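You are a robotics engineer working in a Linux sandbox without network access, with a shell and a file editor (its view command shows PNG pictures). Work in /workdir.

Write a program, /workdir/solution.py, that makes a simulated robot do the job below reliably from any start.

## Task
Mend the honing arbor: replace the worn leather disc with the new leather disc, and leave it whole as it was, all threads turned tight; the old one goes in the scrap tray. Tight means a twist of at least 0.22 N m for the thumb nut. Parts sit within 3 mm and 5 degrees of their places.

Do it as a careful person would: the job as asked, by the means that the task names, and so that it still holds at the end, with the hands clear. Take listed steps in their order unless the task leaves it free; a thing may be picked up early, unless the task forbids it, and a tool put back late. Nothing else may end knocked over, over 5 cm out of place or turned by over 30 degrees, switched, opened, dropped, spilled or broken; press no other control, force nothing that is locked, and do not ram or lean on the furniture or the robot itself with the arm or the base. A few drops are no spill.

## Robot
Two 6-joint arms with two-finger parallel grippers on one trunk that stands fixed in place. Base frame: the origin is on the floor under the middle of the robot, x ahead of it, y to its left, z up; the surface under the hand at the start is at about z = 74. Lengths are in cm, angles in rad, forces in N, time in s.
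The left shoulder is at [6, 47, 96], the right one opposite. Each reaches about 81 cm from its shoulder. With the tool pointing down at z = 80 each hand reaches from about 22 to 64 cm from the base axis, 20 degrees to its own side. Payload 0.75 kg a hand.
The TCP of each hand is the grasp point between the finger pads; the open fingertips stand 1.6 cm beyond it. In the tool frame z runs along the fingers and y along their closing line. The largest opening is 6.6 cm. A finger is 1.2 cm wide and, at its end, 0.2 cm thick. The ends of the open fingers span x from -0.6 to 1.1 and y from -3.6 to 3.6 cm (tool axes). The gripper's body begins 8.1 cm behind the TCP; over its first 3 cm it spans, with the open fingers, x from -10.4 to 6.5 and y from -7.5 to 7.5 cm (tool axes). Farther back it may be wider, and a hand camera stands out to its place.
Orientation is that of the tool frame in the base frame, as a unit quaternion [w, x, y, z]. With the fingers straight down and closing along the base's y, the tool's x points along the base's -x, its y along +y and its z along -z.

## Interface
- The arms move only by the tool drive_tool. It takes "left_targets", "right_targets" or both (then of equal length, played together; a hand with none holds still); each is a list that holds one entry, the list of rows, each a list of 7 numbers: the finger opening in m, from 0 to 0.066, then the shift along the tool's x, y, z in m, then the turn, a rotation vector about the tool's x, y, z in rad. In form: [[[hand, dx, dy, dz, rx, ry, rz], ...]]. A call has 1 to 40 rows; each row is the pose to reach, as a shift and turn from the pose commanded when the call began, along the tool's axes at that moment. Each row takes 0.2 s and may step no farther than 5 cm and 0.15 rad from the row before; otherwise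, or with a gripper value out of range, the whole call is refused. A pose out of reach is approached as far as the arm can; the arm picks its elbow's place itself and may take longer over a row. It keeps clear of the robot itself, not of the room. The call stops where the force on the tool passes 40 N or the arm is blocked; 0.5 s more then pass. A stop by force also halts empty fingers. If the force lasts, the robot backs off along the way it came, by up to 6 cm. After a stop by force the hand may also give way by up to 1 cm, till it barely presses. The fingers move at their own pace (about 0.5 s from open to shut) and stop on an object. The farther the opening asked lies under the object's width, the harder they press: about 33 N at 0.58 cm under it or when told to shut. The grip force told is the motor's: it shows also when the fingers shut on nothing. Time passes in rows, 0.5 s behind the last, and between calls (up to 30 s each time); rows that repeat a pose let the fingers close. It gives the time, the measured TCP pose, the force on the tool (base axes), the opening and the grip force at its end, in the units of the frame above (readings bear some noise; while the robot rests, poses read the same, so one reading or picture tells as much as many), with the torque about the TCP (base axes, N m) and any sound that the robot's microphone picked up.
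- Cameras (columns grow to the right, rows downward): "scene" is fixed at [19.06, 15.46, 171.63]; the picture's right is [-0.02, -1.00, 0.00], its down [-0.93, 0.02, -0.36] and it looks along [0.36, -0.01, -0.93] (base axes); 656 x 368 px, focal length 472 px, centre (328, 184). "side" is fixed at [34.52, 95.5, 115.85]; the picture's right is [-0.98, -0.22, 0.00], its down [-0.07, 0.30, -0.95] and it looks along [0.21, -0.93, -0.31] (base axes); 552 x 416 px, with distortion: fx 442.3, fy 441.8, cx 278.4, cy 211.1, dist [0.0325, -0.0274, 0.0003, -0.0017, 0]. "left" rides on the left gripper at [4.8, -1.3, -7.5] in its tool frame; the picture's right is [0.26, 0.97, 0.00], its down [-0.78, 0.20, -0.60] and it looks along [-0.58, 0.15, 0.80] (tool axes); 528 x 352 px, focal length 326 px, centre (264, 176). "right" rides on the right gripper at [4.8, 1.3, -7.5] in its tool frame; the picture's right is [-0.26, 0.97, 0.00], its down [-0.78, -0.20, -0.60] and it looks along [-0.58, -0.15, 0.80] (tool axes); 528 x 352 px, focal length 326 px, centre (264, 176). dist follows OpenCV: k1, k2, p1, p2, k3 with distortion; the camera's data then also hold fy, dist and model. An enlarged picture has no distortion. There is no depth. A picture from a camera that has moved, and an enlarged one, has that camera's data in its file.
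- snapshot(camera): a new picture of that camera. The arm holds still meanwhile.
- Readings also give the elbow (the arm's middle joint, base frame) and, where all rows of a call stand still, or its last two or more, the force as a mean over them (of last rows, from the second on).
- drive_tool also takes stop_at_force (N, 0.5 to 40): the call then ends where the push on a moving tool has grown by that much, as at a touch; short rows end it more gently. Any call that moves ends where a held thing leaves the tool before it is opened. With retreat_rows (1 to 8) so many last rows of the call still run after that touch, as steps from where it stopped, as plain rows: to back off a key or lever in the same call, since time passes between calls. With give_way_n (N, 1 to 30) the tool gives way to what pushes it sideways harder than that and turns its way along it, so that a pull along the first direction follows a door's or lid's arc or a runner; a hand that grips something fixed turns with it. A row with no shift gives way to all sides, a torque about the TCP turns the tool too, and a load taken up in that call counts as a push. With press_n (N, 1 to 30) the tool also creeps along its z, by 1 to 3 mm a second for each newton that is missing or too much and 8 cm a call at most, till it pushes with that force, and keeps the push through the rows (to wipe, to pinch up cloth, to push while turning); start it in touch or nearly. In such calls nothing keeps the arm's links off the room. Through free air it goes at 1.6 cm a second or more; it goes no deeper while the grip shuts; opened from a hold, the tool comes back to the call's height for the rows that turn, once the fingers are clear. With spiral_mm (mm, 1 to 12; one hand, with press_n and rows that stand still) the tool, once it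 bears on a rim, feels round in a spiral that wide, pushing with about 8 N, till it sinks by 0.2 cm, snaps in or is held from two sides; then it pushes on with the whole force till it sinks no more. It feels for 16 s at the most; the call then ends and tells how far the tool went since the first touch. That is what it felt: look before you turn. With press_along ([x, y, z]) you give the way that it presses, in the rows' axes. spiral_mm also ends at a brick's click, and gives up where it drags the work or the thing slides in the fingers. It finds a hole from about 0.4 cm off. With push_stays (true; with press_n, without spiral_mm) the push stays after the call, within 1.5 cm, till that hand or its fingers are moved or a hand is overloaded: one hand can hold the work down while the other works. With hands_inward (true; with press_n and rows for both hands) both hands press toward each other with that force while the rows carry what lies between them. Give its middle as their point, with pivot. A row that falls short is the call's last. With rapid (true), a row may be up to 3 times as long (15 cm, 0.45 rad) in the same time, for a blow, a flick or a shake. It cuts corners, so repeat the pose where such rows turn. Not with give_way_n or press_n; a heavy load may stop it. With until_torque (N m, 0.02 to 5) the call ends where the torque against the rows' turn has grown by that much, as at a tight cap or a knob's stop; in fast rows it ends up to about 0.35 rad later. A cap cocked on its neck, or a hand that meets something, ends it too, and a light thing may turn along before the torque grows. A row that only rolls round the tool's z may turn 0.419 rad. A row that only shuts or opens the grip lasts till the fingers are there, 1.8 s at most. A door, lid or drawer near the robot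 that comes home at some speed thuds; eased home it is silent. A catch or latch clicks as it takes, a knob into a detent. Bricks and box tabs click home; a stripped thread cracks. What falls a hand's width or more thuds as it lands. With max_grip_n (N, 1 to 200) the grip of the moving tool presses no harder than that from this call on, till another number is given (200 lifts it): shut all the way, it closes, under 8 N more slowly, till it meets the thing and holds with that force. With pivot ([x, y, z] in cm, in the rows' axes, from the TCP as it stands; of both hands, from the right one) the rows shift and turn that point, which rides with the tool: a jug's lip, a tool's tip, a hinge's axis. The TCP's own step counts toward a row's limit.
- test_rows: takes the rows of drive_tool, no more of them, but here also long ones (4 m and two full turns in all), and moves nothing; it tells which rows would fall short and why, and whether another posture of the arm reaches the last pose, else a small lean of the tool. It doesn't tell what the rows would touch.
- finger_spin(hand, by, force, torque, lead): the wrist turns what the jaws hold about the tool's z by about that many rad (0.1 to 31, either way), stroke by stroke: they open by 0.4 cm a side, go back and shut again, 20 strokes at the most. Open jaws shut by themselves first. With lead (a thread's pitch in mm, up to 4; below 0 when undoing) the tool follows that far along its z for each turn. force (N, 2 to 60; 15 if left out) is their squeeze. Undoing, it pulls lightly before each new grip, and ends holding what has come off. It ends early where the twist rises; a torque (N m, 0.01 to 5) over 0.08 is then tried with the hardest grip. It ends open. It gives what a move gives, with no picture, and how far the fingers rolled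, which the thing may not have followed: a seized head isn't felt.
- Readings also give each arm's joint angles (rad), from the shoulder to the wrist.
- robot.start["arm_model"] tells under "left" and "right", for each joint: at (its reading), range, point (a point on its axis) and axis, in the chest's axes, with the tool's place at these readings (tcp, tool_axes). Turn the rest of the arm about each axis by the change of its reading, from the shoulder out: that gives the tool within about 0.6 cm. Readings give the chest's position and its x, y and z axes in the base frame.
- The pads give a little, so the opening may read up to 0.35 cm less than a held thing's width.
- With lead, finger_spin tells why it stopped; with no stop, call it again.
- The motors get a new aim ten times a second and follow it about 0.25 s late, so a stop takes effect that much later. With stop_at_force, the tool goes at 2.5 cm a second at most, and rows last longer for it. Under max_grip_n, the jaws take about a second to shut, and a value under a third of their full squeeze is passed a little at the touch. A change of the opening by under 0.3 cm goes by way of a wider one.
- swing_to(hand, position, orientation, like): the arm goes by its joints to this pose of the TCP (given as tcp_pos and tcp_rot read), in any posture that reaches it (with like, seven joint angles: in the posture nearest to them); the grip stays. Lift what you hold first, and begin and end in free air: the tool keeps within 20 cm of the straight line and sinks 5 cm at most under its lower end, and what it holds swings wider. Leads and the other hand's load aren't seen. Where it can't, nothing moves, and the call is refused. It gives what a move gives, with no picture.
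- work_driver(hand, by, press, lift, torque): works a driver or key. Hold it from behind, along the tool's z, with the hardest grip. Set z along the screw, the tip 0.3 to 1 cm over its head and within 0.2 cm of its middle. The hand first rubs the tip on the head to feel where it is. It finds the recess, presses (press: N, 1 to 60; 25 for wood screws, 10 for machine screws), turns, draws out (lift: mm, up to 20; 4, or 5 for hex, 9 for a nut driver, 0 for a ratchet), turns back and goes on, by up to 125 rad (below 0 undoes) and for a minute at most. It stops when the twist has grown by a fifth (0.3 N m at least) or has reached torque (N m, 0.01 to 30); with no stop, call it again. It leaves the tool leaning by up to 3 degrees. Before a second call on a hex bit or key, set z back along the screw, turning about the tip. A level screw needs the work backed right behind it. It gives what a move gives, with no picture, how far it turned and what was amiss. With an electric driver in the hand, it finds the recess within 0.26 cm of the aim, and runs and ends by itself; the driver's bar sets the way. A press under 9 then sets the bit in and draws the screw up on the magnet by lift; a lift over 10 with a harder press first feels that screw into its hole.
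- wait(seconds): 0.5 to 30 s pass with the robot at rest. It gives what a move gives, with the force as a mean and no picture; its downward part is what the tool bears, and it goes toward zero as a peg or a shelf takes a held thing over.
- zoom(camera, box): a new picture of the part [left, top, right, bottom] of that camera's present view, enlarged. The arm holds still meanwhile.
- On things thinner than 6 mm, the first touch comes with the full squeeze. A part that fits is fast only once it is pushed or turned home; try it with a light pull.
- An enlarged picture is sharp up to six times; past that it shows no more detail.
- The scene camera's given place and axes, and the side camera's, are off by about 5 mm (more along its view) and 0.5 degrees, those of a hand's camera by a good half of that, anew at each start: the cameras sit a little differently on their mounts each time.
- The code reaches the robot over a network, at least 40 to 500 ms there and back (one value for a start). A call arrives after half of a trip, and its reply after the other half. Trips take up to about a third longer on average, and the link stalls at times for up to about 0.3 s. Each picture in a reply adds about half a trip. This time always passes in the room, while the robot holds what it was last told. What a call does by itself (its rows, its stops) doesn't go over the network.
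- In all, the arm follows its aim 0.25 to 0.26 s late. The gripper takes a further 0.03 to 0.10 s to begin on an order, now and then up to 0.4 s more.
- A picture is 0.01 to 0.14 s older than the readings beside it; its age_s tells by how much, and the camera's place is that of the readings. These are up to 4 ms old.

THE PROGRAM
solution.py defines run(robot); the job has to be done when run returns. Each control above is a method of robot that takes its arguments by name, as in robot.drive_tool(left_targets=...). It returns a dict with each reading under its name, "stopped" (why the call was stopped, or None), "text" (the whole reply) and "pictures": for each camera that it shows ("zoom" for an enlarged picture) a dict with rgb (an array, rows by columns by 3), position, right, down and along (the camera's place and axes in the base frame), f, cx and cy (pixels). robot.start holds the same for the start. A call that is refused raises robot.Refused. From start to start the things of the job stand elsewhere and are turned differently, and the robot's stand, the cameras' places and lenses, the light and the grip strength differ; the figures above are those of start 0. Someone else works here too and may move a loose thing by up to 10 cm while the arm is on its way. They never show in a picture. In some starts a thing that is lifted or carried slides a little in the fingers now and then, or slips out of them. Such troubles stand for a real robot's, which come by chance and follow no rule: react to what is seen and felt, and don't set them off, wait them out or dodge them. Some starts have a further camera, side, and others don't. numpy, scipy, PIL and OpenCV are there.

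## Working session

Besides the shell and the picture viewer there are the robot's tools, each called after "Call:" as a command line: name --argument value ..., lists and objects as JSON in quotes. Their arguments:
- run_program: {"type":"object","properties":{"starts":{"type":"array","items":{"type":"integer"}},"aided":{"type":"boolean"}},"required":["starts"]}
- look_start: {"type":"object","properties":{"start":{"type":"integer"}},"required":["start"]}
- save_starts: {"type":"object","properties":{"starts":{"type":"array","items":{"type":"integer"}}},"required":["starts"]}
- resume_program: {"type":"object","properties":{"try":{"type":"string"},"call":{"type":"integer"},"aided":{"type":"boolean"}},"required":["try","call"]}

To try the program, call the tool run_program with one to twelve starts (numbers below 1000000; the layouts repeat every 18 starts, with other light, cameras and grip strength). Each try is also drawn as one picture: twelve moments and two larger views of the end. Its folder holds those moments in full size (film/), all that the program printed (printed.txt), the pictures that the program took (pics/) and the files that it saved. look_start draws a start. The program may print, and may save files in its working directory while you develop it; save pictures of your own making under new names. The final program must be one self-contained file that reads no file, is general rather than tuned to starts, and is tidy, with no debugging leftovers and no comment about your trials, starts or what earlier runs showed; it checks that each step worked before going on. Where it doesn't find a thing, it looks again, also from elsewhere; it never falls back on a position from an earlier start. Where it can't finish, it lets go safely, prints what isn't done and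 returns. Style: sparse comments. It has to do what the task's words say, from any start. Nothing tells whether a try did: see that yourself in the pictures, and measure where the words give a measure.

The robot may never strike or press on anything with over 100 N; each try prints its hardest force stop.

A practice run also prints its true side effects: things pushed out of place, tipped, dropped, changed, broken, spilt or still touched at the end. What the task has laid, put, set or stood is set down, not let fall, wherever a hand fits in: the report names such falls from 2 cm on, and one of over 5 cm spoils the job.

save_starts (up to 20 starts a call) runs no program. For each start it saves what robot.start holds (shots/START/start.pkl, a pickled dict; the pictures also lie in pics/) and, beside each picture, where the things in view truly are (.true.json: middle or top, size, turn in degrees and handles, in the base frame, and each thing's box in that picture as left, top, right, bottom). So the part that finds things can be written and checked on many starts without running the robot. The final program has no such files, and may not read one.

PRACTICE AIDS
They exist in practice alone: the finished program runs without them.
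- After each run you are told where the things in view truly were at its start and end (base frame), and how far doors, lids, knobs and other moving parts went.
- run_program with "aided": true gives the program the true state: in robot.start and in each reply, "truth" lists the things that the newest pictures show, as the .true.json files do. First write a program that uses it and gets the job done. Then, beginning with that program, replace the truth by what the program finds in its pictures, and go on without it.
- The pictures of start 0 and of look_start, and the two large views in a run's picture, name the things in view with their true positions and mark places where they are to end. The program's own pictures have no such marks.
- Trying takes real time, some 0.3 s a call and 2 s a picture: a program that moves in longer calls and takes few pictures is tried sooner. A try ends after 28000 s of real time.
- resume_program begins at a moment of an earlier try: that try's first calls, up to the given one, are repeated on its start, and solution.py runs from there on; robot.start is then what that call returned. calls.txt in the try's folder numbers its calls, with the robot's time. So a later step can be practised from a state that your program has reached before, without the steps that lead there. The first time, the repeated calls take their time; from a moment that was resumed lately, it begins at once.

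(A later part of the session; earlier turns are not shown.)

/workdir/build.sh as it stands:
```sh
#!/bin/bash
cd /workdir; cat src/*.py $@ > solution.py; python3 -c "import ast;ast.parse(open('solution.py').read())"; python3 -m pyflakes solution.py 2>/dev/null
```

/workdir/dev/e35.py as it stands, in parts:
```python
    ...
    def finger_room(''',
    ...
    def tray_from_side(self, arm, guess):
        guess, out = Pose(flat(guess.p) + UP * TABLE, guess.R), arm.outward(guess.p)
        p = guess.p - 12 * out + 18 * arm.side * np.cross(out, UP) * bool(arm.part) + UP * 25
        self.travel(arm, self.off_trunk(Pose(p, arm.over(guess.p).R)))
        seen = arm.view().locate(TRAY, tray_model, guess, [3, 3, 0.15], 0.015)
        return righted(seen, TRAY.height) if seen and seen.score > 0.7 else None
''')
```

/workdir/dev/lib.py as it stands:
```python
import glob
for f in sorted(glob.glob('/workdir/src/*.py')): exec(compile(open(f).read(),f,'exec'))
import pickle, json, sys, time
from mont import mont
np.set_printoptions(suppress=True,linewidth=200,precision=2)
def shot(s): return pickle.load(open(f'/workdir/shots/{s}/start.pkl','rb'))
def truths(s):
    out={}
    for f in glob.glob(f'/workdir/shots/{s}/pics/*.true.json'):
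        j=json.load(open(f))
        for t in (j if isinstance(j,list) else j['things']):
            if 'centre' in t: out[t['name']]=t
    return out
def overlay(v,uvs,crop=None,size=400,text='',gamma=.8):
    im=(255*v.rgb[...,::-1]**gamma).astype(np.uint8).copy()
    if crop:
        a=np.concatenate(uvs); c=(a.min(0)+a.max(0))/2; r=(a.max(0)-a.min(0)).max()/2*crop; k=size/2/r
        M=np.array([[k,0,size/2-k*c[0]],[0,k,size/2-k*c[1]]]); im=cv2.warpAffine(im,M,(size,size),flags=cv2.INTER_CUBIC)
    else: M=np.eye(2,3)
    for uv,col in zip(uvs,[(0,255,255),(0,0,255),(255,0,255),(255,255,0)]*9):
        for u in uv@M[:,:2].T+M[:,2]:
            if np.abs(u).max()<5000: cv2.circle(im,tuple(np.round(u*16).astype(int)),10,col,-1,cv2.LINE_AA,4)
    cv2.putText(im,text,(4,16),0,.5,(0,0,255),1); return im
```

```bash
cd /workdir && cat src/b_models.py src/c_view.py; cat nt
```

```text
# ---- Outlines. A model maps the eye's place to the visible edge points and their tangents.

def ring(radius, z, n, eye=None, side=0):
    out = circle(n)
    if side:
        out = out[side * (out @ eye - radius) > 0]
    return out * radius + UP * z, np.cross(UP, out)


def lobes(z, eye, side, span):
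    a = (np.arange(6)[:, None] * LOBE + np.linspace(-span, span, 11) * LOBE).ravel()

    def at(a):
        r = 1.455 + 0.31 * np.abs(np.cos(3 * a))
        return np.c_[r * np.cos(a), r * np.sin(a), np.full(len(a), z)]

    points, tangents = at(a), unit(at(a + 1e-3) - at(a))
    facing = side * np.sum((eye - points) * np.cross(tangents, UP), axis=1) > 0
    facing &= side * (unit(points * [1, 1, 0]) @ unit(eye * [1, 1, 0])) > -0.1
    return points[facing], tangents[facing]


def unhidden(edges, eye, cylinders):
    points, tangents = (np.concatenate(a) for a in zip(*edges))
    rays, seen = eye - points, np.ones(len(points), bool)
    nearest = -np.sum(points[:, :2] * rays[:, :2], axis=1) / np.sum(rays[:, :2] ** 2, axis=1)
    for radius, low, high in cylinders:
        enter = np.maximum((low - points[:, 2]) / rays[:, 2], 0)
        leave = (high - points[:, 2]) / rays[:, 2]
        closest = points + np.clip(nearest, enter, leave)[:, None] * rays
        seen &= (leave <= enter) | (norm(closest[:, :2]) > radius - 0.02)
    return points[seen], tangents[seen]


def part_edges(part, eye, z=0.0):
    top, radius = z + part.height, part.radius - 0.025
    edges = [ring(BORE, top, 24)]
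    if part is NUT:
        return edges + [lobes(top - part.chamfer, eye, -1, 0.42), lobes(z + 0.6, eye, 1, 0.3)]
    if part is FLANGE:
        return edges + [ring(radius, top - part.chamfer, 80)]
    if part.core:
        edges.append(ring(part.core, top, 40))
    return edges + [ring(radius, top - part.chamfer, 80, eye, -1), ring(radius, z + part.chamfer, 80, eye, 1)]


def part_model(part):
    return lambda eye: unhidden(part_edges(part, eye), eye, [])


def arbor_model(stack):
    def model(eye):
        edges = [ring(ARBOR.radius - 0.05, 1.4, 140, eye, -1), ring(ARBOR.radius, 0.15, 140, eye, 1)]
        solids = [(REEDED.radius, REEDED.seat, REEDED.seat + REEDED.height), (0.5, 0, SPINDLE_TOP)]
        for part in stack:
            edges += part_edges(part, eye, part.seat)
            solids.append((part.radius, part.seat, part.seat + part.height - part.chamfer))
        if not stack:
            edges += part_edges(REEDED, eye, REEDED.seat)[1:] + [ring(1.2, WORN.seat - 0.05, 40, eye, -1)]
        if NUT not in stack:
            edges.append(ring(0.39, SPINDLE_TOP, 24))
        return unhidden(edges, eye, solids)
    return model


def finger_lines(width, side):
    """Start, direction and length of the three edges that outline a fingertip."""
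    flip, y = np.array([1, side, 1]), width / 2 + 0.02
    return [(flip * [-0.267, y, TIP[2]], flip * [-0.245, 0.05, -1], 2.3),
            (flip * [-0.267, y, TIP[2]], flip * [1.0, 0, 0], 1.04),
            (flip * [0.77, y + 0.08, TIP[2]], flip * [0.245, 0.32, -1], 2.0)]


def finger_model(width):
    edges = [(start + np.linspace(0.15, length - 0.15, 12)[:, None] * way, np.tile(way, (12, 1)))
             for side in (-1, 1) for start, way, length in finger_lines(width, side)]
    return lambda eye: unhidden(edges, eye, [])


def tray_model(eye):
    """The rim, and the foot of the far walls."""
    edges = []
    for out, half, length in zip(circle(4), (8.0, 6.5) * 2, (5.0, 6.5) * 2):
        along = np.cross(UP, out)
        for inset, z, n in [(0.1, TRAY.height, 20)] + [(0.5, 0.6, 10)] * int(eye @ out < 0):
            middle = out * (half - inset) + UP * z
            edges.append((middle + np.linspace(-length, length, n)[:, None] * along, np.tile(along, (n, 1))))
    return unhidden(edges, eye, [])


def face(thing):
    """Points of a thing's upper side that show its colour."""
    special = {ARBOR: (6.0, 1.8), TRAY: ([6.0, 4.8, 0], 3.0), NUT: (1.1, NUT.height)}
    radius, z = special.get(thing, (0.8 * thing.radius, thing.height))
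    return circle(32) * radius + UP * z


# ---- Pictures

class View:
    MARGIN = 70

    def __init__(self, picture):
        u, _, v = np.linalg.svd(np.column_stack([picture[k] for k in ("right", "down", "along")]))
        self.camera = Pose(np.array(picture["position"], float), u @ v)
        self.tool = None
        self.f, self.centre = picture["f"], np.array([picture["cx"], picture["cy"]]) - 0.5
        self.rgb = np.asarray(picture["rgb"], np.float32) / 255
        lab = cv2.cvtColor(self.rgb, cv2.COLOR_RGB2Lab) * np.float32([1, 1.5, 1.5])
        self.lab = cv2.GaussianBlur(lab, (0, 0), 0.8)
        self.size = np.array(lab.shape[1::-1])
        self.clear = np.zeros(lab.shape[:2], np.uint8)
        self.clear[3:-3, 3:-3] = 1

    def pixels(self, points):
        local = (points - self.camera.p) @ self.camera.R
        return local[..., :2] / np.maximum(local[..., 2:], 0.1) * self.f + self.centre

    def cells(self, uv):
        uv = np.clip(np.round(uv), 0, self.size - 1).astype(int)
        return uv[..., 1], uv[..., 0]

    def shows(self, uv):
        return self.clear[self.cells(uv)] > 0

    def cover(self, points):
        """Leave out the part of the picture behind the hull of these points."""
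        hull = cv2.convexHull(np.round(self.pixels(points)).astype(np.int32))
        cv2.fillConvexPoly(self.clear, hull, 0)
        cv2.polylines(self.clear, [hull], True, 0, 7)

    @cached_property
    def tones(self):
        red, green, blue = np.log(cv2.GaussianBlur(self.rgb, (0, 0), 1.2) + 0.02).transpose(2, 0, 1)
        tones = np.dstack([green, red - green, blue - green]) - TABLE_TONE
        for _ in range(2):
            sample = tones[::4, ::4][is_table(tones[::4, ::4])]
            tones -= np.median(sample, axis=0) if len(sample) > 50 else 0
        return tones

    def bare(self, points):
        """Whether the empty table is seen at or behind these points."""
        uv = self.pixels(points)
        return self.shows(uv) & is_table(self.tones[self.cells(uv)])

    def looks_flat(self, points):
        """Whether the table or a blue-grey board is seen behind these points, so that nothing stands there."""
        uv = self.pixels(points)
        return self.bare(points) | self.shows(uv) & within(self.tones[self.cells(uv)], BOARD_TONE)

    def tone_fits(self, thing, pose):
        uv = self.pixels(pose.apply(face(thing)))
        tones = self.tones[self.cells(uv[self.shows(uv)])]
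        return len(tones) >= 4 and within(tones, thing.tone).mean() >= 0.5

    def lies_free(self, thing, pose):
        """Tells a thing from a drawing or a larger patch of its colour, by what is round it."""
        uv = self.pixels(pose.apply(circle(24) * (thing.radius + 1.5)))
        tones = self.tones[self.cells(uv[self.shows(uv)])]
        if len(tones) < 8:
            return False
        return is_table(tones).mean() > 0.6 or (thing is not TRAY and np.median(tones[:, 0]) < 0.25)

    @cached_property
    def edges(self):
        """Edge strength from 0 to 1, for eight directions of the edge's normal."""
        gx, gy = (cv2.Sobel(self.lab, cv2.CV_32F, i, 1 - i, scale=1 / 8) for i in (1, 0))
        xx, xy, yy = (np.einsum("ijk,ijk->ij", a, b) for a, b in ((gx, gx), (gx, gy), (gy, gy)))
        maps = []
        for c, s, _ in circle(16)[:8].tolist():
            across = np.abs(c * c * xx + 2 * c * s * xy + s * s * yy)
            strength = np.clip((np.sqrt(across) - 1.5 * np.sqrt(np.abs(xx + yy - across))) / 3, 0, 1)
            strength = cv2.GaussianBlur(cv2.dilate(strength, np.ones((3, 3))), (0, 0), 1.5)
            maps.append(np.pad(np.where(self.clear, strength, np.float32(0.2)), self.MARGIN, constant_values=0.2))
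        return maps

    def outline(self, model, pose):
        points, tangents = model(pose.inverse().apply(self.camera.p))
        uv = self.pixels(pose.apply(points))
        along = unit(self.pixels(pose.apply(points + 0.01 * tangents)) - uv)
        return points, uv, along[:, ::-1] * [1, -1]

    def slide(self, model, pose, reach):
        """Shift the pose at its height, by up to about reach, to where its outline fits best."""
        points, uv, normals = self.outline(model, pose)
        sight = pose.apply(points).mean(axis=0) - self.camera.p
        depth = sight @ self.camera.axis
        r = int(np.clip(reach * self.f / max(depth, 1), 2, self.MARGIN))
        total = np.zeros((2 * r + 1, 2 * r + 1), np.float32)
        inside = np.all((uv >= 0) & (uv < self.size), axis=1)
        bins = np.round(np.arctan2(normals[inside, 1], normals[inside, 0]) * 8 / np.pi).astype(int) % 8
        for k, row, col in zip(bins, *np.add(self.cells(uv[inside]), self.MARGIN)):
            total += self.edges[k][row - r:row + r + 1, col - r:col + r + 1]
        shift = np.array(np.unravel_index(total.argmax(), total.shape))[::-1] - r
        ray = sight + self.camera.R[:, :2] @ shift * depth / self.f
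        return Pose(pose.p + ray * sight[2] / ray[2] - sight, pose.R, total.max() / len(uv))

    def nearest_edges(self, uv, normals, reach):
        steps = np.arange(-reach - 1, reach + 1.1, 0.5)
        at = (uv[:, None] + steps[:, None] * normals[:, None]).astype(np.float32)
        profile = cv2.remap(self.lab, at[..., 0], at[..., 1], cv2.INTER_CUBIC, borderMode=cv2.BORDER_REPLICATE)
        slope = norm(profile[:, 2:] - profile[:, :-2])
        a, b, c, steps = slope[:, :-2], slope[:, 1:-1], slope[:, 2:], steps[2:-2]
        merit = np.where((b >= a) & (b > c), np.sqrt(b) * np.exp(-(steps / reach) ** 2), 0)
        peak = np.arange(len(uv)), merit.argmax(axis=1)
        a, b, c, found = a[peak], b[peak], c[peak], merit[peak] > 0
        offset = np.where(found, steps[peak[1]] + 0.25 * (a - c) / np.minimum(a - 2 * b + c, -1e-6), 0)
        return uv + offset[:, None] * normals, found * np.clip((b - 0.7) / 2, 0, 1)

    def fit(self, model, guess, spread, reaches=(14, 10, 6, 4, 3, 2), in_sight=0.5):
        """Pull the outline onto the picture's edges. spread: how far the guess may be off, in shift and turn."""
        spread, x = np.array(spread, float), np.zeros(6)

        def posed(x):
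            return Pose(guess.p + x[:3], rotation(x[3:]) @ guess.R)

        def misfit(x):
            return np.sum((self.pixels(posed(x).apply(points)) - goals) * normals, axis=1)

        for reach in reaches:
            outline = self.outline(model, posed(x))
            points, uv, normals = (a[self.shows(outline[1])] for a in outline)
            if len(points) < 0.3 * len(outline[0]):
                return Pose(guess.p, guess.R)
            goals, contrast = self.nearest_edges(uv, normals, reach)
            for _ in range(3):
                error = misfit(x)
                jacobian = np.column_stack([(misfit(x + 1e-4 * e) - error) / 1e-4 for e in np.eye(6)])
                weighted = jacobian.T * contrast / (1 + (error / (0.3 * reach)) ** 2) ** 2 / (0.5 * reach) ** 2
                x -= np.linalg.solve(weighted @ jacobian + np.diag(spread ** -2), weighted @ error + x / spread ** 2)
        result = posed(x)
        matched = np.sum(np.minimum(3 * contrast, 1) * (np.abs(misfit(x)) < 1.2))
        result.score = matched / max(len(points), in_sight * len(outline[0]))
        return result

    def locate(self, thing, model, guess, shift, tilt):
        """The thing's pose near a guess, or None."""
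        period = LOBE if thing in (NUT, ARBOR) else 0
        starts = [Pose(guess.p, guess.R @ rotation(UP * turn)) for turn in np.unique(np.arange(3) * period / 3)]
        if tilt > 0.2:
            starts += [Pose(start.p, rotation(way * tilt) @ start.R) for start in starts for way in circle(4)]
        spread = [*np.ones(3) * shift, tilt, tilt, 0.2]
        fits = [self.fit(model, self.slide(model, start, 1.5 * spread[0]), spread) for start in starts]
        known = thing is ARBOR or 0.1 < spread[0] < 1
        return best(fit for fit in fits if fit.score > 0.5 and (known or self.tone_fits(thing, fit)))

    def search(self, thing, model):
        """The thing's pose anywhere on the table, or None."""
        spots = table_grid(5.0)
        guesses = []
        for spot in spots[self.shows(self.pixels(spots))]:
            if self.bare(spot + face(thing)).all() and thing.radius > 5:
                continue
            for yaw in np.arange(0, np.pi, 0.13) if thing is TRAY else [0]:
                guess = self.slide(model, upright(spot, yaw), 3.5)
                if self.tone_fits(thing, guess) and self.lies_free(thing, guess):
                    guesses.append(guess)
        fits = []
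        for guess in sorted(guesses, key=lambda pose: -pose.score)[:8]:
            tilt = 0.06 if thing.radius > 5 else 0.2
            fits.append(self.fit(model, self.slide(model, guess, 1), [2, 2, 1, tilt, tilt, 0.2], (8, 6, 4, 3, 2), 1))
        seen = best(fit for fit in fits if fit.score > 0.72 and abs(fit.p[2] - TABLE) < 3.5 and self.tone_fits(thing, fit))
        return seen and righted(seen, thing.height)


def within(tones, bounds):
    low, high = np.array(bounds).T
    return np.all((tones > low) & (tones < high), axis=-1)


def is_table(tones):
    return (np.abs(tones[..., 0] + 0.1) < 0.6) & (norm(tones[..., 1:]) < 0.14)


def table_grid(step):
    return np.array([[x, y, TABLE] for x in np.arange(20, 80, step) for y in np.arange(-70, 70, step)])


def best(poses):
    return max(filter(None, poses), key=lambda pose: pose.score, default=None)


#!/bin/bash
# nt RUN lo hi [exclude-regex]
awk -F'[][ ]' -v lo=$2 -v hi=$3 '$2>=lo && $2<=hi' /workdir/runs/$1/notes.txt | grep -v -E "${4:-^\$}" | sed 's/mid \[[^]]*\] //; s/ lags.*//; s/ leather disc//; s/locate/loc/; s/thumb //; s/scrap //; s/ disc//' | cut -c1-${5:-140}
```

```bash
cd /workdir && sed -i 's/if seen and seen.score > 0.7 else None/if seen and seen.score > 0.6 else None/' src/e_job.py && ./build.sh dev/wrap.py && ls runs | tail -12
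```

```text
(no output)
```

```bash
cd /workdir && grep -n "score > 0.6" src/e_job.py; ./build.sh dev/wrap.py; ls -la solution.py; ls runs | tail -12
```

```text
534:        return righted(seen, TRAY.height) if seen and seen.score > 0.6 else None
-rw-r--r-- 1 agent agent 60029 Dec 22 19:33 solution.py
012_start0
012_start1
012_start2
012_start9
013_start1
013_start10
013_start11
013_start16
013_start2
013_start7
013_start8
013_start9
```

Call:
run_program --starts '[3,4,5,6,9,12,13,14,15,17]' --aided true

```text
start 3: the program ran to its end; ended at 507 s after 255 calls; force stops 0; side effects: none; picture: runs/014_start3/film.png
truly, at the start (base frame, cm): arbor foot middle [45.6, 11.4, 81.5], turned -89.0 degrees; reeded disc middle [45.6, 11.4, 80.1], turned -89.0 degrees; brass spacer middle [45.6, 11.4, 81.8], turned -89.0 degrees; leather disc middle [49.6, 35.2, 75.9], turned -143.0 degrees; felt disc middle [45.6, 11.4, 85.5], turned -89.0 degrees; flange middle [45.6, 11.4, 86.9], turned -89.0 degrees; thumb nut middle [45.6, 11.4, 88.4], turned -89.0 degrees; worn leather disc middle [45.6, 11.4, 83.6], turned -89.0 degrees; scrap tray top [46.9, -7.9, 74.4], turned -77.0 degrees; disc board middle [51.2, 36.6, 74.4], turned -89.0 degrees; scrap tray middle [46.9, -7.9, 75.7], turned -77.0 degrees; arbor leaflet middle [78.1, 15.3, 87.3], turned -93.0 degrees
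truly, at the end (base frame, cm): arbor foot middle [45.6, 11.5, 81.5], turned -89.0 degrees; reeded disc middle [45.6, 11.5, 80.1], turned -89.0 degrees; brass spacer middle [45.6, 11.5, 81.8], turned -89.0 degrees; leather disc middle [45.6, 11.5, 83.6], turned -172.0 degrees; felt disc middle [45.6, 11.5, 85.5], turned -87.0 degrees; flange middle [45.6, 11.5, 86.9], turned -86.0 degrees; thumb nut middle [45.6, 11.5, 88.4], turned -7.0 degrees; worn leather disc middle [46.9, -7.3, 75.4], turned 179.0 degrees; scrap tray top [46.9, -7.9, 74.4], turned -77.0 degrees; disc board middle [51.2, 36.6, 74.4], turned -89.0 degrees; orange t-shirt middle [49.1, 62.7, 78.3], its own corners (two of the hem, then the upper outer ends) [[50.0, 53.3, 74.4], [47.4, 63.7, 74.2], [61.9, 54.7, 75.1], [42.5, 56.2, 74.1]], the middle of its top edge [52.4, 73.7, 74.4], 12% lying open
real 942 cpu 19 sim 507.2

start 4: the program ran to its end; ended at 540 s after 295 calls; force stops 0; side effects: none; picture: runs/014_start4/film.png
truly, at the start (base frame, cm): arbor foot middle [45.6, 12.1, 81.5], turned -76.0 degrees; reeded disc middle [45.6, 12.1, 80.1], turned -76.0 degrees; brass spacer middle [45.6, 12.1, 81.8], turned -76.0 degrees; leather disc middle [57.5, 28.8, 75.9], turned 151.0 degrees; felt disc middle [45.6, 12.1, 85.5], turned -76.0 degrees; flange middle [45.6, 12.1, 86.9], turned -76.0 degrees; thumb nut middle [45.6, 12.1, 88.4], turned -76.0 degrees; worn leather disc middle [45.6, 12.1, 83.6], turned -76.0 degrees; scrap tray top [54.7, -8.6, 74.4], turned -89.0 degrees; scrap tray middle [54.7, -8.6, 75.7], turned -89.0 degrees
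truly, at the end (base frame, cm): arbor foot middle [45.3, 12.0, 81.5], turned -78.0 degrees; reeded disc middle [45.3, 12.0, 80.1], turned -78.0 degrees; brass spacer middle [45.3, 12.0, 81.8], turned -79.0 degrees; leather disc middle [45.3, 12.0, 83.6], turned 152.0 degrees; felt disc middle [45.2, 12.0, 85.5], turned -88.0 degrees; flange middle [45.2, 12.0, 86.9], turned -13.0 degrees; thumb nut middle [45.3, 12.0, 88.4], turned 42.0 degrees; worn leather disc middle [54.3, -8.5, 75.4], turned -124.0 degrees; scrap tray top [54.7, -8.6, 74.4], turned -89.0 degrees; disc board middle [59.9, 36.7, 74.4], turned -114.0 degrees; orange t-shirt middle [54.1, 62.7, 78.3], its own corners (two of the hem, then the upper outer ends) [[55.0, 53.3, 74.4], [52.4, 63.7, 74.2], [66.9, 54.7, 75.1], [47.5, 56.2, 74.1]], the middle of its top edge [57.4, 73.7, 74.4], 12% lying open
[161] Trouble: the flange is not between the fingers
real 983 cpu 21 sim 540.2

start 5: the program ran to its end; ended at 590 s after 310 calls; force stops 0; side effects: none; picture: runs/014_start5/film.png
truly, at the start (base frame, cm): arbor foot middle [46.9, 15.9, 81.5], turned -104.0 degrees; reeded disc middle [46.9, 15.9, 80.1], turned -104.0 degrees; brass spacer middle [46.9, 15.9, 81.8], turned -104.0 degrees; leather disc middle [50.5, 42.3, 75.9], turned 42.0 degrees; felt disc middle [46.9, 15.9, 85.5], turned -104.0 degrees; flange middle [46.9, 15.9, 86.9], turned -104.0 degrees; thumb nut middle [46.9, 15.9, 88.4], turned -104.0 degrees; worn leather disc middle [46.9, 15.9, 83.6], turned -104.0 degrees; scrap tray top [50.1, -9.4, 74.4], turned -77.0 degrees; scrap tray middle [50.1, -9.4, 75.7], turned -77.0 degrees; disc board middle [51.5, 40.3, 74.4], turned -97.0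 degrees
truly, at the end (base frame, cm): arbor foot middle [46.9, 15.9, 81.5], turned -104.0 degrees; reeded disc middle [46.9, 15.9, 80.1], turned -104.0 degrees; brass spacer middle [46.9, 15.9, 81.8], turned -104.0 degrees; leather disc middle [46.9, 16.0, 83.6], turned 11.0 degrees; felt disc middle [46.9, 16.0, 85.5], turned -105.0 degrees; flange middle [46.9, 16.0, 86.9], turned -108.0 degrees; thumb nut middle [46.9, 15.9, 88.4], turned -50.0 degrees; worn leather disc middle [49.6, -9.4, 75.4], turned -148.0 degrees; scrap tray top [50.1, -9.4, 74.4], turned -77.0 degrees; disc board middle [51.5, 40.3, 74.4], turned -97.0 degrees; orange t-shirt middle [49.1, 67.7, 78.3], its own corners (two of the hem, then the upper outer ends) [[50.0, 58.3, 74.4], [47.4, 68.7, 74.2], [61.9, 59.7, 75.1], [42.5, 61.2, 74.1]], the middle of its top edge [52.4, 78.7, 74.4], 12% lying open
[249] Trouble: the thumb nut is not in its place
real 1183 cpu 18 sim 590.0

start 6: the program ran to its end; ended at 655 s after 300 calls; force stops 0; side effects: none; picture: runs/014_start6/film.png
truly, at the start (base frame, cm): arbor foot middle [47.7, 21.0, 81.5], turned -74.0 degrees; reeded disc middle [47.7, 21.0, 80.1], turned -74.0 degrees; brass spacer middle [47.7, 21.0, 81.8], turned -74.0 degrees; leather disc middle [47.4, 49.2, 75.9], turned -141.0 degrees; felt disc middle [47.7, 21.0, 85.5], turned -74.0 degrees; flange middle [47.7, 21.0, 86.9], turned -74.0 degrees; thumb nut middle [47.7, 21.0, 88.4], turned -74.0 degrees; worn leather disc middle [47.7, 21.0, 83.6], turned -74.0 degrees; scrap tray top [49.8, -2.4, 74.4], turned -109.0 degrees; scrap tray middle [49.8, -2.4, 75.7], turned -109.0 degrees
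truly, at the end (base frame, cm): arbor foot middle [47.6, 20.9, 81.5], turned -75.0 degrees; reeded disc middle [47.6, 20.9, 80.1], turned -75.0 degrees; brass spacer middle [47.6, 20.9, 81.8], turned -75.0 degrees; leather disc middle [47.6, 20.9, 83.6], turned -147.0 degrees; felt disc middle [47.6, 21.0, 85.5], turned -83.0 degrees; flange middle [47.6, 20.9, 86.9], turned -79.0 degrees; thumb nut middle [47.6, 20.9, 88.4], turned 101.0 degrees; worn leather disc middle [49.6, -0.8, 75.4], turned -154.0 degrees; scrap tray top [49.8, -2.4, 74.4], turned -109.0 degrees; disc board middle [51.8, 45.9, 74.4], turned -112.0 degrees
real 1160 cpu 19 sim 654.9

start 9: the program ran to its end; ended at 773 s after 405 calls; force stops 0; side effects: none; picture: runs/014_start9/film.png
truly, at the start (base frame, cm): arbor foot middle [47.4, 4.5, 81.5], turned -60.0 degrees; reeded disc middle [47.4, 4.5, 80.1], turned -60.0 degrees; brass spacer middle [47.4, 4.5, 81.8], turned -60.0 degrees; leather disc middle [47.5, 35.6, 75.9], turned 117.0 degrees; felt disc middle [47.4, 4.5, 85.5], turned -60.0 degrees; flange middle [47.4, 4.5, 86.9], turned -60.0 degrees; thumb nut middle [47.4, 4.5, 88.4], turned -60.0 degrees; worn leather disc middle [47.4, 4.5, 83.6], turned -60.0 degrees; scrap tray top [54.4, -18.7, 74.4], turned -83.0 degrees; disc board middle [56.5, 31.0, 74.4], turned -90.0 degrees
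truly, at the end (base frame, cm): arbor foot middle [46.9, 5.2, 81.5], turned -48.0 degrees; reeded disc middle [46.9, 5.1, 80.1], turned -48.0 degrees; brass spacer middle [46.9, 5.2, 81.8], turned -48.0 degrees; leather disc middle [46.9, 5.2, 83.6], turned 117.0 degrees; felt disc middle [46.9, 5.2, 85.5], turned -28.0 degrees; flange middle [46.9, 5.2, 86.9], turned -47.0 degrees; thumb nut middle [46.9, 5.2, 88.4], turned 48.0 degrees; worn leather disc middle [53.7, -18.5, 75.4], turned -126.0 degrees; scrap tray top [54.4, -18.7, 74.4], turned -83.0 degrees; orange t-shirt middle [54.1, 57.7, 78.3], its own corners (two of the hem, then the upper outer ends) [[55.0, 48.3, 74.4], [52.4, 58.7, 74.2], [66.9, 49.7, 75.1], [47.5, 51.2, 74.1]], the middle of its top edge [57.4, 68.7, 74.4], 12% lying open; disc board middle [56.6, 31.0, 74.4], turned -90.0 degrees; scrap tray middle [54.4, -18.7, 75.7], turned -83.0 degrees
[29] Trouble: the left hand does not get to its place
[75] Trouble: turning the nut stopped in row 8 (left hand): the held thing left the tool; the commanded pose is now
[118] Trouble: the thumb nut is not to be found
[270] Trouble: the left arm stopped in row 10 (left hand): the held thing left the tool; the commanded pose is now t
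real 1241 cpu 26 sim 772.5

start 12: the program ran to its end; ended at 507 s after 274 calls; force stops 0; side effects: none; picture: runs/014_start12/film.png
truly, at the start (base frame, cm): arbor foot middle [42.2, 6.4, 81.5], turned -150.0 degrees; reeded disc middle [42.2, 6.4, 80.1], turned -150.0 degrees; brass spacer middle [42.2, 6.4, 81.8], turned -150.0 degrees; leather disc middle [42.1, 36.4, 75.9], turned 44.0 degrees; felt disc middle [42.2, 6.4, 85.5], turned -150.0 degrees; flange middle [42.2, 6.4, 86.9], turned -150.0 degrees; thumb nut middle [42.2, 6.4, 88.4], turned -150.0 degrees; worn leather disc middle [42.2, 6.4, 83.6], turned -150.0 degrees; scrap tray top [50.2, -16.1, 74.4], turned -83.0 degrees; scrap tray middle [50.2, -16.1, 75.7], turned -83.0 degrees; disc board middle [51.9, 31.6, 74.4], turned -96.0 degrees
truly, at the end (base frame, cm): arbor foot middle [42.2, 6.4, 81.5], turned -149.0 degrees; reeded disc middle [42.2, 6.4, 80.1], turned -149.0 degrees; brass spacer middle [42.2, 6.4, 81.8], turned -149.0 degrees; leather disc middle [42.2, 6.4, 83.6], turned 10.0 degrees; felt disc middle [42.2, 6.4, 85.5], turned -120.0 degrees; flange middle [42.2, 6.4, 86.9], turned -179.0 degrees; thumb nut middle [42.2, 6.4, 88.4], turned -30.0 degrees; worn leather disc middle [48.1, -17.1, 75.4], turned 142.0 degrees; scrap tray top [50.2, -16.1, 74.4], turned -83.0 degrees; orange t-shirt middle [49.1, 57.7, 78.3], its own corners (two of the hem, then the upper outer ends) [[50.0, 48.3, 74.4], [47.4, 58.7, 74.2], [61.9, 49.7, 75.1], [42.5, 51.2, 74.1]], the middle of its top edge [52.4, 68.7, 74.4], 12% lying open; disc board middle [51.9, 31.6, 74.4], turned -96.0 degrees; scrap tray middle [50.2, -16.1, 75.7], turned -83.0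 degrees
[147] Trouble: the felt disc sticks on the spindle
real 954 cpu 19 sim 507.0

start 13: the program ran to its end; ended at 742 s after 355 calls; force stops 0; side effects: none; picture: runs/014_start13/film.png
truly, at the start (base frame, cm): arbor foot middle [43.8, 6.6, 81.5], turned -47.0 degrees; reeded disc middle [43.8, 6.6, 80.1], turned -47.0 degrees; brass spacer middle [43.8, 6.6, 81.8], turned -47.0 degrees; leather disc middle [40.6, 39.7, 75.8], turned -46.0 degrees; felt disc middle [43.8, 6.6, 85.5], turned -47.0 degrees; flange middle [43.8, 6.6, 86.9], turned -47.0 degrees; thumb nut middle [43.8, 6.6, 88.4], turned -47.0 degrees; worn leather disc middle [43.8, 6.6, 83.6], turned -47.0 degrees; scrap tray top [49.0, -14.0, 74.4], turned -90.0 degrees; scrap tray middle [49.0, -14.0, 75.7], turned -90.0 degrees; disc board middle [52.2, 40.7, 74.4], turned -90.0 degrees
truly, at the end (base frame, cm): arbor foot middle [43.9, 6.8, 81.5], turned -46.0 degrees; reeded disc middle [43.9, 6.8, 80.1], turned -46.0 degrees; brass spacer middle [43.9, 6.8, 81.8], turned -46.0 degrees; leather disc middle [43.9, 6.8, 83.6], turned -82.0 degrees; felt disc middle [43.9, 6.8, 85.5], turned -32.0 degrees; flange middle [43.9, 6.8, 86.9], turned -61.0 degrees; thumb nut middle [43.9, 6.8, 88.4], turned 85.0 degrees; worn leather disc middle [48.4, -13.7, 75.4], turned -113.0 degrees; scrap tray top [49.0, -14.0, 74.4], turned -90.0 degrees; disc board middle [52.2, 40.7, 74.4], turned -90.0 degrees; orange t-shirt middle [49.1, 62.7, 78.3], its own corners (two of the hem, then the upper outer ends) [[50.0, 53.3, 74.4], [47.4, 63.7, 74.2], [61.9, 54.7, 75.1], [42.5, 56.2, 74.1]], the middle of its top edge [52.4, 73.7, 74.4], 12% lying open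; scrap tray middle [49.0, -14.0, 75.7], turned -90.0 degrees
[67] Trouble: the left arm stopped in row 9 (left hand): the held thing left the tool; the commanded pose is now th
real 1212 cpu 22 sim 741.7

start 14: the program ran to its end; ended at 573 s after 285 calls; force stops 0; side effects: none; picture: runs/014_start14/film.png
truly, at the start (base frame, cm): arbor foot middle [51.4, 11.5, 81.5], turned -126.0 degrees; reeded disc middle [51.4, 11.5, 80.1], turned -126.0 degrees; brass spacer middle [51.4, 11.5, 81.8], turned -126.0 degrees; leather disc middle [44.5, 32.8, 75.9], turned 21.0 degrees; felt disc middle [51.4, 11.5, 85.5], turned -126.0 degrees; flange middle [51.4, 11.5, 86.9], turned -126.0 degrees; thumb nut middle [51.4, 11.5, 88.4], turned -126.0 degrees; worn leather disc middle [51.4, 11.5, 83.6], turned -126.0 degrees; scrap tray top [50.8, -13.1, 74.4], turned -101.0 degrees; scrap tray middle [50.8, -13.1, 75.7], turned -101.0 degrees; disc board middle [52.3, 35.6, 74.4], turned -96.0 degrees
truly, at the end (base frame, cm): arbor foot middle [51.7, 12.0, 81.5], turned -126.0 degrees; reeded disc middle [51.7, 12.0, 80.1], turned -126.0 degrees; brass spacer middle [51.7, 12.0, 81.8], turned -126.0 degrees; leather disc middle [51.6, 12.0, 83.6], turned 0.0 degrees; felt disc middle [51.6, 12.0, 85.5], turned -126.0 degrees; flange middle [51.6, 12.0, 86.9], turned -133.0 degrees; thumb nut middle [51.7, 12.0, 88.4], turned 114.0 degrees; worn leather disc middle [49.9, -14.3, 75.4], turned -166.0 degrees; scrap tray top [50.8, -13.1, 74.4], turned -101.0 degrees; disc board middle [52.3, 35.6, 74.4], turned -96.0 degrees; orange t-shirt middle [49.1, 62.7, 78.3], its own corners (two of the hem, then the upper outer ends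) [[50.0, 53.3, 74.4], [47.4, 63.7, 74.2], [61.9, 54.7, 75.1], [42.5, 56.2, 74.1]], the middle of its top edge [52.4, 73.7, 74.4], 12% lying open; scrap tray middle [50.8, -13.1, 75.7], turned -101.0 degrees
[52] Trouble: turning the nut stopped in row 7 (left hand): the held thing left the tool; the commanded pose is now
real 1123 cpu 19 sim 572.8

start 15: the program ran to its end; ended at 801 s after 465 calls; force stops 0; side effects: hone nut is still touched; picture: runs/014_start15/film.png
truly, at the start (base frame, cm): arbor foot middle [49.7, 11.8, 81.5], turned -79.0 degrees; reeded disc middle [49.7, 11.8, 80.1], turned -79.0 degrees; brass spacer middle [49.7, 11.8, 81.8], turned -79.0 degrees; leather disc middle [48.2, 32.1, 75.7], turned -101.0 degrees; felt disc middle [49.7, 11.8, 85.5], turned -79.0 degrees; flange middle [49.7, 11.8, 86.9], turned -79.0 degrees; thumb nut middle [49.7, 11.8, 88.4], turned -79.0 degrees; worn leather disc middle [49.7, 11.8, 83.6], turned -79.0 degrees; scrap tray top [54.6, -8.2, 74.4], turned -96.0 degrees; scrap tray middle [54.6, -8.2, 75.7], turned -96.0 degrees
truly, at the end (base frame, cm): arbor foot middle [49.7, 12.0, 81.5], turned -76.0 degrees; reeded disc middle [49.7, 12.0, 80.1], turned -76.0 degrees; brass spacer middle [49.7, 12.0, 81.8], turned -76.0 degrees; leather disc middle [49.7, 12.0, 83.6], turned -93.0 degrees; felt disc middle [49.6, 12.0, 85.5], turned -78.0 degrees; flange middle [49.7, 12.0, 86.9], turned -79.0 degrees; thumb nut middle [49.7, 12.0, 88.4], turned 103.0 degrees; worn leather disc middle [31.9, 0.4, 75.0], turned -100.0 degrees; scrap tray middle [54.6, -8.2, 75.7], turned -96.0 degrees; disc board middle [58.6, 43.4, 74.4], turned -86.0 degrees; arbor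 leaflet middle [86.5, 16.5, 87.3], turned -88.0 degrees
[67] Trouble: turning the nut stopped in row 7 (left hand): the held thing left the tool; the commanded pose is now
[184] Trouble: the felt disc sticks on the spindle
[408] Trouble: the thumb nut does not go over the spindle
^^^^^^
  File "solution.py", line 530, in drive
    reply = self.robot.drive_tool(**{self.name + "_targets": [rows]}, **options)
  File "solution.py", line 1253, in call
    if s.t > _LIMIT: raise SystemError('time limit')
                     ^^^^^^^^^^^^^^^^^^^^^^^^^^^^^^^
SystemError: time limit

real 1335 cpu 18 sim 800.5

start 17: the program ran to its end; ended at 633 s after 322 calls; force stops 0; side effects: none; picture: runs/014_start17/film.png
truly, at the start (base frame, cm): arbor foot middle [48.2, 9.1, 81.5], turned -120.0 degrees; reeded disc middle [48.2, 9.1, 80.1], turned -120.0 degrees; brass spacer middle [48.2, 9.1, 81.8], turned -120.0 degrees; leather disc middle [60.5, 28.5, 75.9], turned 77.0 degrees; felt disc middle [48.2, 9.1, 85.5], turned -120.0 degrees; flange middle [48.2, 9.1, 86.9], turned -120.0 degrees; thumb nut middle [48.2, 9.1, 88.4], turned -120.0 degrees; worn leather disc middle [48.2, 9.1, 83.6], turned -120.0 degrees; scrap tray top [55.5, -13.9, 74.4], turned -80.0 degrees; scrap tray middle [55.5, -13.9, 75.7], turned -80.0 degrees; disc board middle [56.5, 37.9, 74.4], turned -90.0 degrees
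truly, at the end (base frame, cm): arbor foot middle [48.0, 9.0, 81.5], turned -122.0 degrees; reeded disc middle [48.0, 9.0, 80.1], turned -122.0 degrees; brass spacer middle [48.0, 9.0, 81.8], turned -122.0 degrees; leather disc middle [48.0, 9.0, 83.6], turned 57.0 degrees; felt disc middle [48.0, 9.0, 85.5], turned -122.0 degrees; flange middle [48.0, 9.0, 86.9], turned -2.0 degrees; thumb nut middle [48.0, 9.0, 88.4], turned 26.0 degrees; worn leather disc middle [32.4, -1.0, 75.0], turned -137.0 degrees; scrap tray top [55.5, -13.9, 74.4], turned -80.0 degrees; disc board middle [56.3, 37.5, 74.4], turned -90.0 degrees; orange t-shirt middle [54.1, 62.7, 78.3], its own corners (two of the hem, then the upper outer ends) [[55.0, 53.3, 74.4], [52.4, 63.7, 74.2], [66.9, 54.7, 75.1], [47.5, 56.2, 74.1]], the middle of its top edge [57.4, 73.7, 74.4], 12% lying open
[66] Trouble: the left arm stopped in row 9 (left hand): the held thing left the tool; the commanded pose is now th
[103] Trouble: the left arm stopped in row 9 (left hand): the held thing left the tool; the commanded pose is now th
[303] Trouble: the scrap tray is not under the hand
[307] Trouble: the scrap tray is not under the hand
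[311] Trouble: the scrap tray is not under the hand
[315] Trouble: the scrap tray is not under the hand
[315] Not done: lay the worn disc in the scrap tray
real 1117 cpu 21 sim 633.2
```

```bash
cd /workdir && ./nt 014_start17 280 322 'nudge' 170; cd dev && python3 show.py 014_start17 298 304
```

```text
[280 552s] STOP drive_tool stopped in row 3 (left hand): the torque grew by the amount asked; the commanded pose is now the measured one
[280 552s] stroke -0.237 -0.167 3.280 [-0.17 -0.06 0.07] | true [48.0, 9.0, 88.4] y40 t0 [48.0, 9.0, 81.5] y-122 t0
[281 553s] final -2.552 0.202 3.280 | true [48.0, 9.0, 88.4] y39 t0 [48.0, 9.0, 81.5] y-122 t0
[282 554s] final -2.506 0.251 3.280 | true [48.0, 9.0, 88.4] y37 t0 [48.0, 9.0, 81.5] y-122 t0
[283 554s] final -2.461 0.241 3.280 | true [48.0, 9.0, 88.4] y35 t0 [48.0, 9.0, 81.5] y-122 t0
[284 555s] final -2.412 0.280 3.280 | true [48.0, 9.0, 88.4] y32 t0 [48.0, 9.0, 81.5] y-122 t0
[285 556s] final -2.365 0.301 3.280 | true [48.0, 9.0, 88.4] y30 t0 [48.0, 9.0, 81.5] y-122 t0
[286 557s] final -2.320 0.351 3.270 | true [48.0, 9.0, 88.4] y28 t0 [48.0, 9.0, 81.5] y-122 t0
[287 558s] final -2.267 0.430 3.270 | true [48.0, 9.0, 88.4] y26 t0 [48.0, 9.0, 81.5] y-122 t0
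[288 559s] grip 6.600 6.570
[290 567s] move l [42.9 2.7 93.8] err [-0.09 0.05 -1.06] lean 1
[291 567s] loc arbor [47.53 9.05 74.25] tilt [-0.1 -0.7] s 0.94 | true [48.0, 9.0, 81.5] y-122 t0
[291 567s] loc nut [47.47 8.9 87.78] tilt [0.3 -1. ] s 0.94 | true [48.0, 9.0, 88.4] y26 t0
[291 567s] loc nut [47.38 8.84 87.91] tilt [-0.1 -0.5] s 0.76 | true [48.0, 9.0, 88.4] y26 t0
[291 567s] loc nut None | true [48.0, 9.0, 88.4] y26 t0
[291 567s] == scrap
[291 567s] == withdraw left
[292 571s] move l [29.9 39.6 103. ] err [-0.05 -0.07 0.22] lean 0
[292 571s] == pick_up right worn
[292 571s] grasp [0.12 0. ]
[293 576s] move r [32.1 -2.1 81.4] err [0.05 -0.06 -0.06] lean 7
[294 576s] loc worn [33.37 1.21 74.33] tilt [0.7 -1.5] s 0.99 | true [33.9, 0.8, 75.0] y-136 t0
[294 576s] skew [-1.36 0.93 0. ] mount [0.28 0.17 -0.55] 1.0
[295 579s] move r [33.5 1.1 76.6] err [-0.02 -0.09 0.03] lean 7
[295 579s] trim [-0.02 -0.1 0.03]
[296 579s] loc worn [33.71 0.99 74.26] tilt [-0.3 -0.2] s 0.99 | true [33.9, 0.8, 75.0] y-136 t0
[297 581s] grip 0.000 5.290
[298 583s] move r [33.5 1.2 79.7] err [0.01 -0.23 -0.75] lean 7
[299 583s] loc worn [33.57 1. 76.51] tilt [-0.3 0.4] s 0.99 | true [33.7, 0.8, 77.3] y-137 t1
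[300 587s] move r [35.7 -4. 99. ] err [-0.09 0.04 -0.41] lean 0
[301 587s] loc worn [35.42 -4.12 96.14] tilt [5.3 4. ] s 1.00 | true [35.7, -4.1, 96.9] y-163 t7
[301 587s] loc tray [55.11 -12.15 74.03] tilt [-0. 0.2] s 0.78 | true [55.5, -13.9, 75.7] y-80 t0
[302 591s] move r [55. -12.2 83.9] err [-0.1 -0.1 -0.23] lean 6
[303 591s] loc worn [54.99 -12.24 81.19] tilt [0.2 0.4] s 1.00 | true [55.1, -12.3, 82.0] y-162 t1
[303 591s] PRINT Trouble: the tray is not under the hand
[303 591s] == scrap
[304 595s] move r [34.9 -4.4 99. ] err [-0.06 -0.1 -0.25] lean 0
[305 595s] loc worn [34.74 -4.57 96.43] tilt [5.3 3.8] s 1.00 | true [35.1, -4.6, 97.2] y-163 t7
[305 595s] loc tray [55.04 -12.12 74.02] tilt [0. 0.2] s 0.76 | true [55.5, -13.9, 75.7] y-80 t0
[306 599s] move r [54.9 -12.2 83.9] err [-0.06 0.01 -0.18] lean 6
[307 599s] loc worn [54.98 -12.12 81.26] tilt [0. 0.2] s 1.00 | true [55.1, -12.2, 82.1] y-162 t1
[307 599s] PRINT Trouble: the tray is not under the hand
[307 599s] == scrap
[308 603s] move r [34.8 -4.4 99. ] err [0.04 -0.03 -0.63] lean 1
[309 603s] loc worn [34.7 -4.51 95.93] tilt [5.7 4.2] s 1.00 | true [35.0, -4.5, 96.7] y-163 t7
[309 603s] loc tray [55.02 -12.1 74.03] tilt [0. 0.2] s 0.79 | true [55.5, -13.9, 75.7] y-80 t0
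[310 607s] move r [54.9 -12.2 83.9] err [-0.09 0.01 -0.12] lean 6
[311 607s] loc worn [54.93 -12.09 81.33] tilt [0.1 0.2] s 1.00 | true [55.0, -12.2, 82.2] y-162 t0
[311 607s] PRINT Trouble: the tray is not under the hand
[311 607s] == scrap
[312 611s] move r [34.8 -4.4 99. ] err [0.06 -0.03 -0.56] lean 0
[313 611s] loc worn [34.71 -4.5 96. ] tilt [5.5 4.1] s 1.00 | true [35.0, -4.5, 96.8] y-163 t7
[313 611s] loc tray [55.04 -12.09 74.03] tilt [0. 0.2] s 0.83 | true [55.5, -13.9, 75.7] y-80 t0
[314 615s] move r [54.9 -12.2 83.9] err [-0.04 -0.04 -0.03] lean 6
[315 615s] loc worn [54.99 -12.11 81.43] tilt [0.2 0.2] s 0.99 | true [55.1, -12.2, 82.3] y-162 t1
[315 615s] PRINT Trouble: the tray is not under the hand
[315 615s] PRINT Not done: lay the worn in the tray
[315 615s] == withdraw left
[315 615s] == withdraw right
[315 615s] == park right
[316 621s] move r [31.9 -1.1 81.5] err [-0.2 -0.08 -0.1 ] lean 6
[317 621s] loc worn [31.79 -1.1 78.92] tilt [-0. 0.3] s 1.00 | true [32.0, -1.3, 79.7] y-137 t1
[317 621s] == set_down right
[318 624s] move r [31.9 -1.1 76. ] err [0.21 0.2 0.71] lean 7
[319 626s] grip 6.600 6.600
[320 628s] move r [30.9 -3.2 81.3] err [0.08 -0.1 -0.35] lean 7
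[321 628s] loc worn [32.03 -0.8 74.29] tilt [-0.2 0.1] s 0.98 | true [32.4, -1.0, 75.0] y-137 t0
[322 633s] move r [29.9 -39.6 103. ] err [-0.12 -0.01 0.09] lean 0
3
```

View /workdir/dev/m.png

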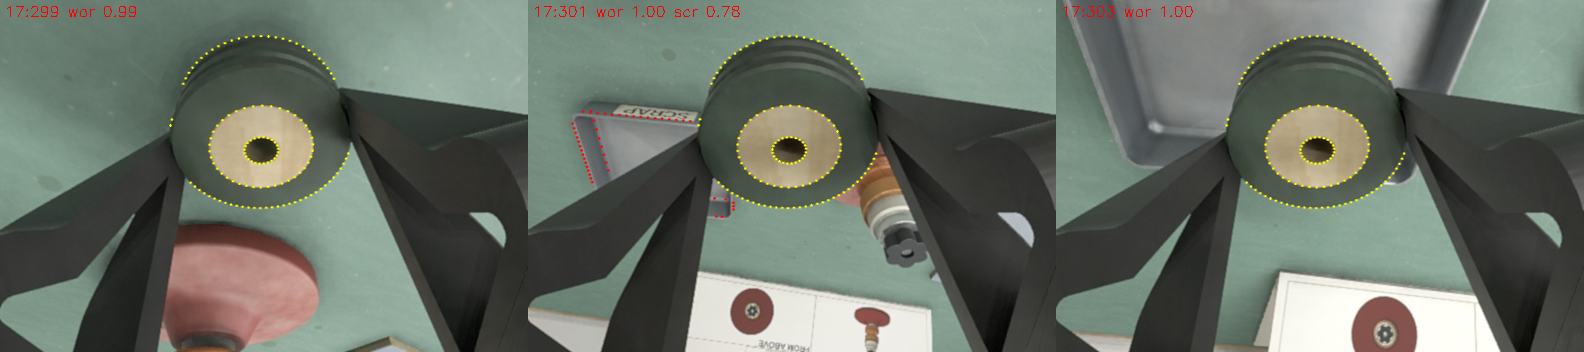

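```bash
cd /workdir && ./nt 014_start9 18 32 'xxx' 150 | head -50; echo; ./nt 014_start9 66 80 'xxx' 170
```

```text
[18 34s] loc arbor [46.74 4.85 74.52] tilt [0.1 -0.5] s 0.95 | true [47.4, 4.5, 81.5] y-60 t0
[18 34s] loc nut [46.75 4.72 88.04] tilt [-0.3 -0.1] s 0.98 | true [47.4, 4.5, 88.4] y-60 t0
[18 34s] loc nut [46.64 4.7 88.16] tilt [0.2 -0.1] s 0.82 | true [47.4, 4.5, 88.4] y-60 t0
[18 34s] loc nut None | true [47.4, 4.5, 88.4] y-60 t0
[19 37s] move l [46.4 5.1 93.2] err [-0.09 0.05 -0.39] lean 2
[20 37s] loc arbor [47.11 4.61 74.46] tilt [0.2 -0.2] s 0.94 | true [47.4, 4.5, 81.5] y-60 t0
[21 40s] move l [47.1 4.6 90.3] err [-0.09 0.13 -0.33] lean 2
[22 41s] nudge [-5.5 1.5 -5.7] got [0.5 -2. -16.2 2.2 -5.2]
[23 43s] nudge [4.8 -2.1 12.2] got [0.3 14.3 -3. -1.9 15.8]
[24 44s] nudge [-8. 0. 0.] got [0.3 -0.7 8.8 -1.9 -5.9]
[25 46s] nudge [-11.9 -0. -2.1] got [-0.7 -3.4 -13.2 1.8 0. ]
[26 48s] nudge [0. 0.3 7.2] got [0.3 -2.3 -7.8 0.1 20.5]
[27 49s] nudge [4.7 -0.8 -6.3] got [-0.1 2.1 9.9 -3. -6.1]
[28 51s] nudge [-2.5 2.4 -7.9] got [-0.3 -9.6 24.4 0.9 -23.6]
[29 52s] nudge [-5.5 2.3 -3.5] got [0.2 -15.3 -1.8 4.1 -12.9]
[29 52s] PRINT Trouble: the left hand does not get to its place
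[29 52s] == take_off nut
[30 53s] grip 6.600 6.580
[32 57s] move l [41.6 -1.2 94. ] err [0.04 0.02 -0.14] lean 6

[66 140s] grip 0.000 3.320
[68 144s] nudge [-17. -0. -0.] got [-0.5 -8.4 4.2 1.8 -1.5]
[71 153s] nudge [13.6 0. 0. ] got [0.3 23.2 1.9 0.1 -2.2]
[72 155s] nudge [-10.6 0. 0. ] got [0. -10.5 -1.3 -0. 0.5]
[72 155s] trim [0.07 -0.04 0.03]
[73 156s] grip 0.000 3.290
[74 158s] STOP drive_tool stopped in row 8 (left hand): the held thing left the tool; the commanded pose is now the measured one
[75 160s] grip 6.600 6.550
[75 160s] PRINT Trouble: turning the nut stopped in row 8 (left hand): the held thing left the tool; the commanded pose is now the measured one
[75 160s] == take_off nut
[77 164s] move l [41.6 -1.2 94. ] err [0.04 -0.04 -0.16] lean 7
[78 164s] loc arbor None | true [46.9, 4.9, 81.5] y-49 t0
[79 166s] move l [41.6 -1.2 94.1] err [-0.08 0.09 -0.33] lean 6
[80 166s] loc arbor [46.21 5.22 74.58] tilt [0.2 -0.4] s 0.65 | true [46.9, 4.9, 81.5] y-49 t0
```

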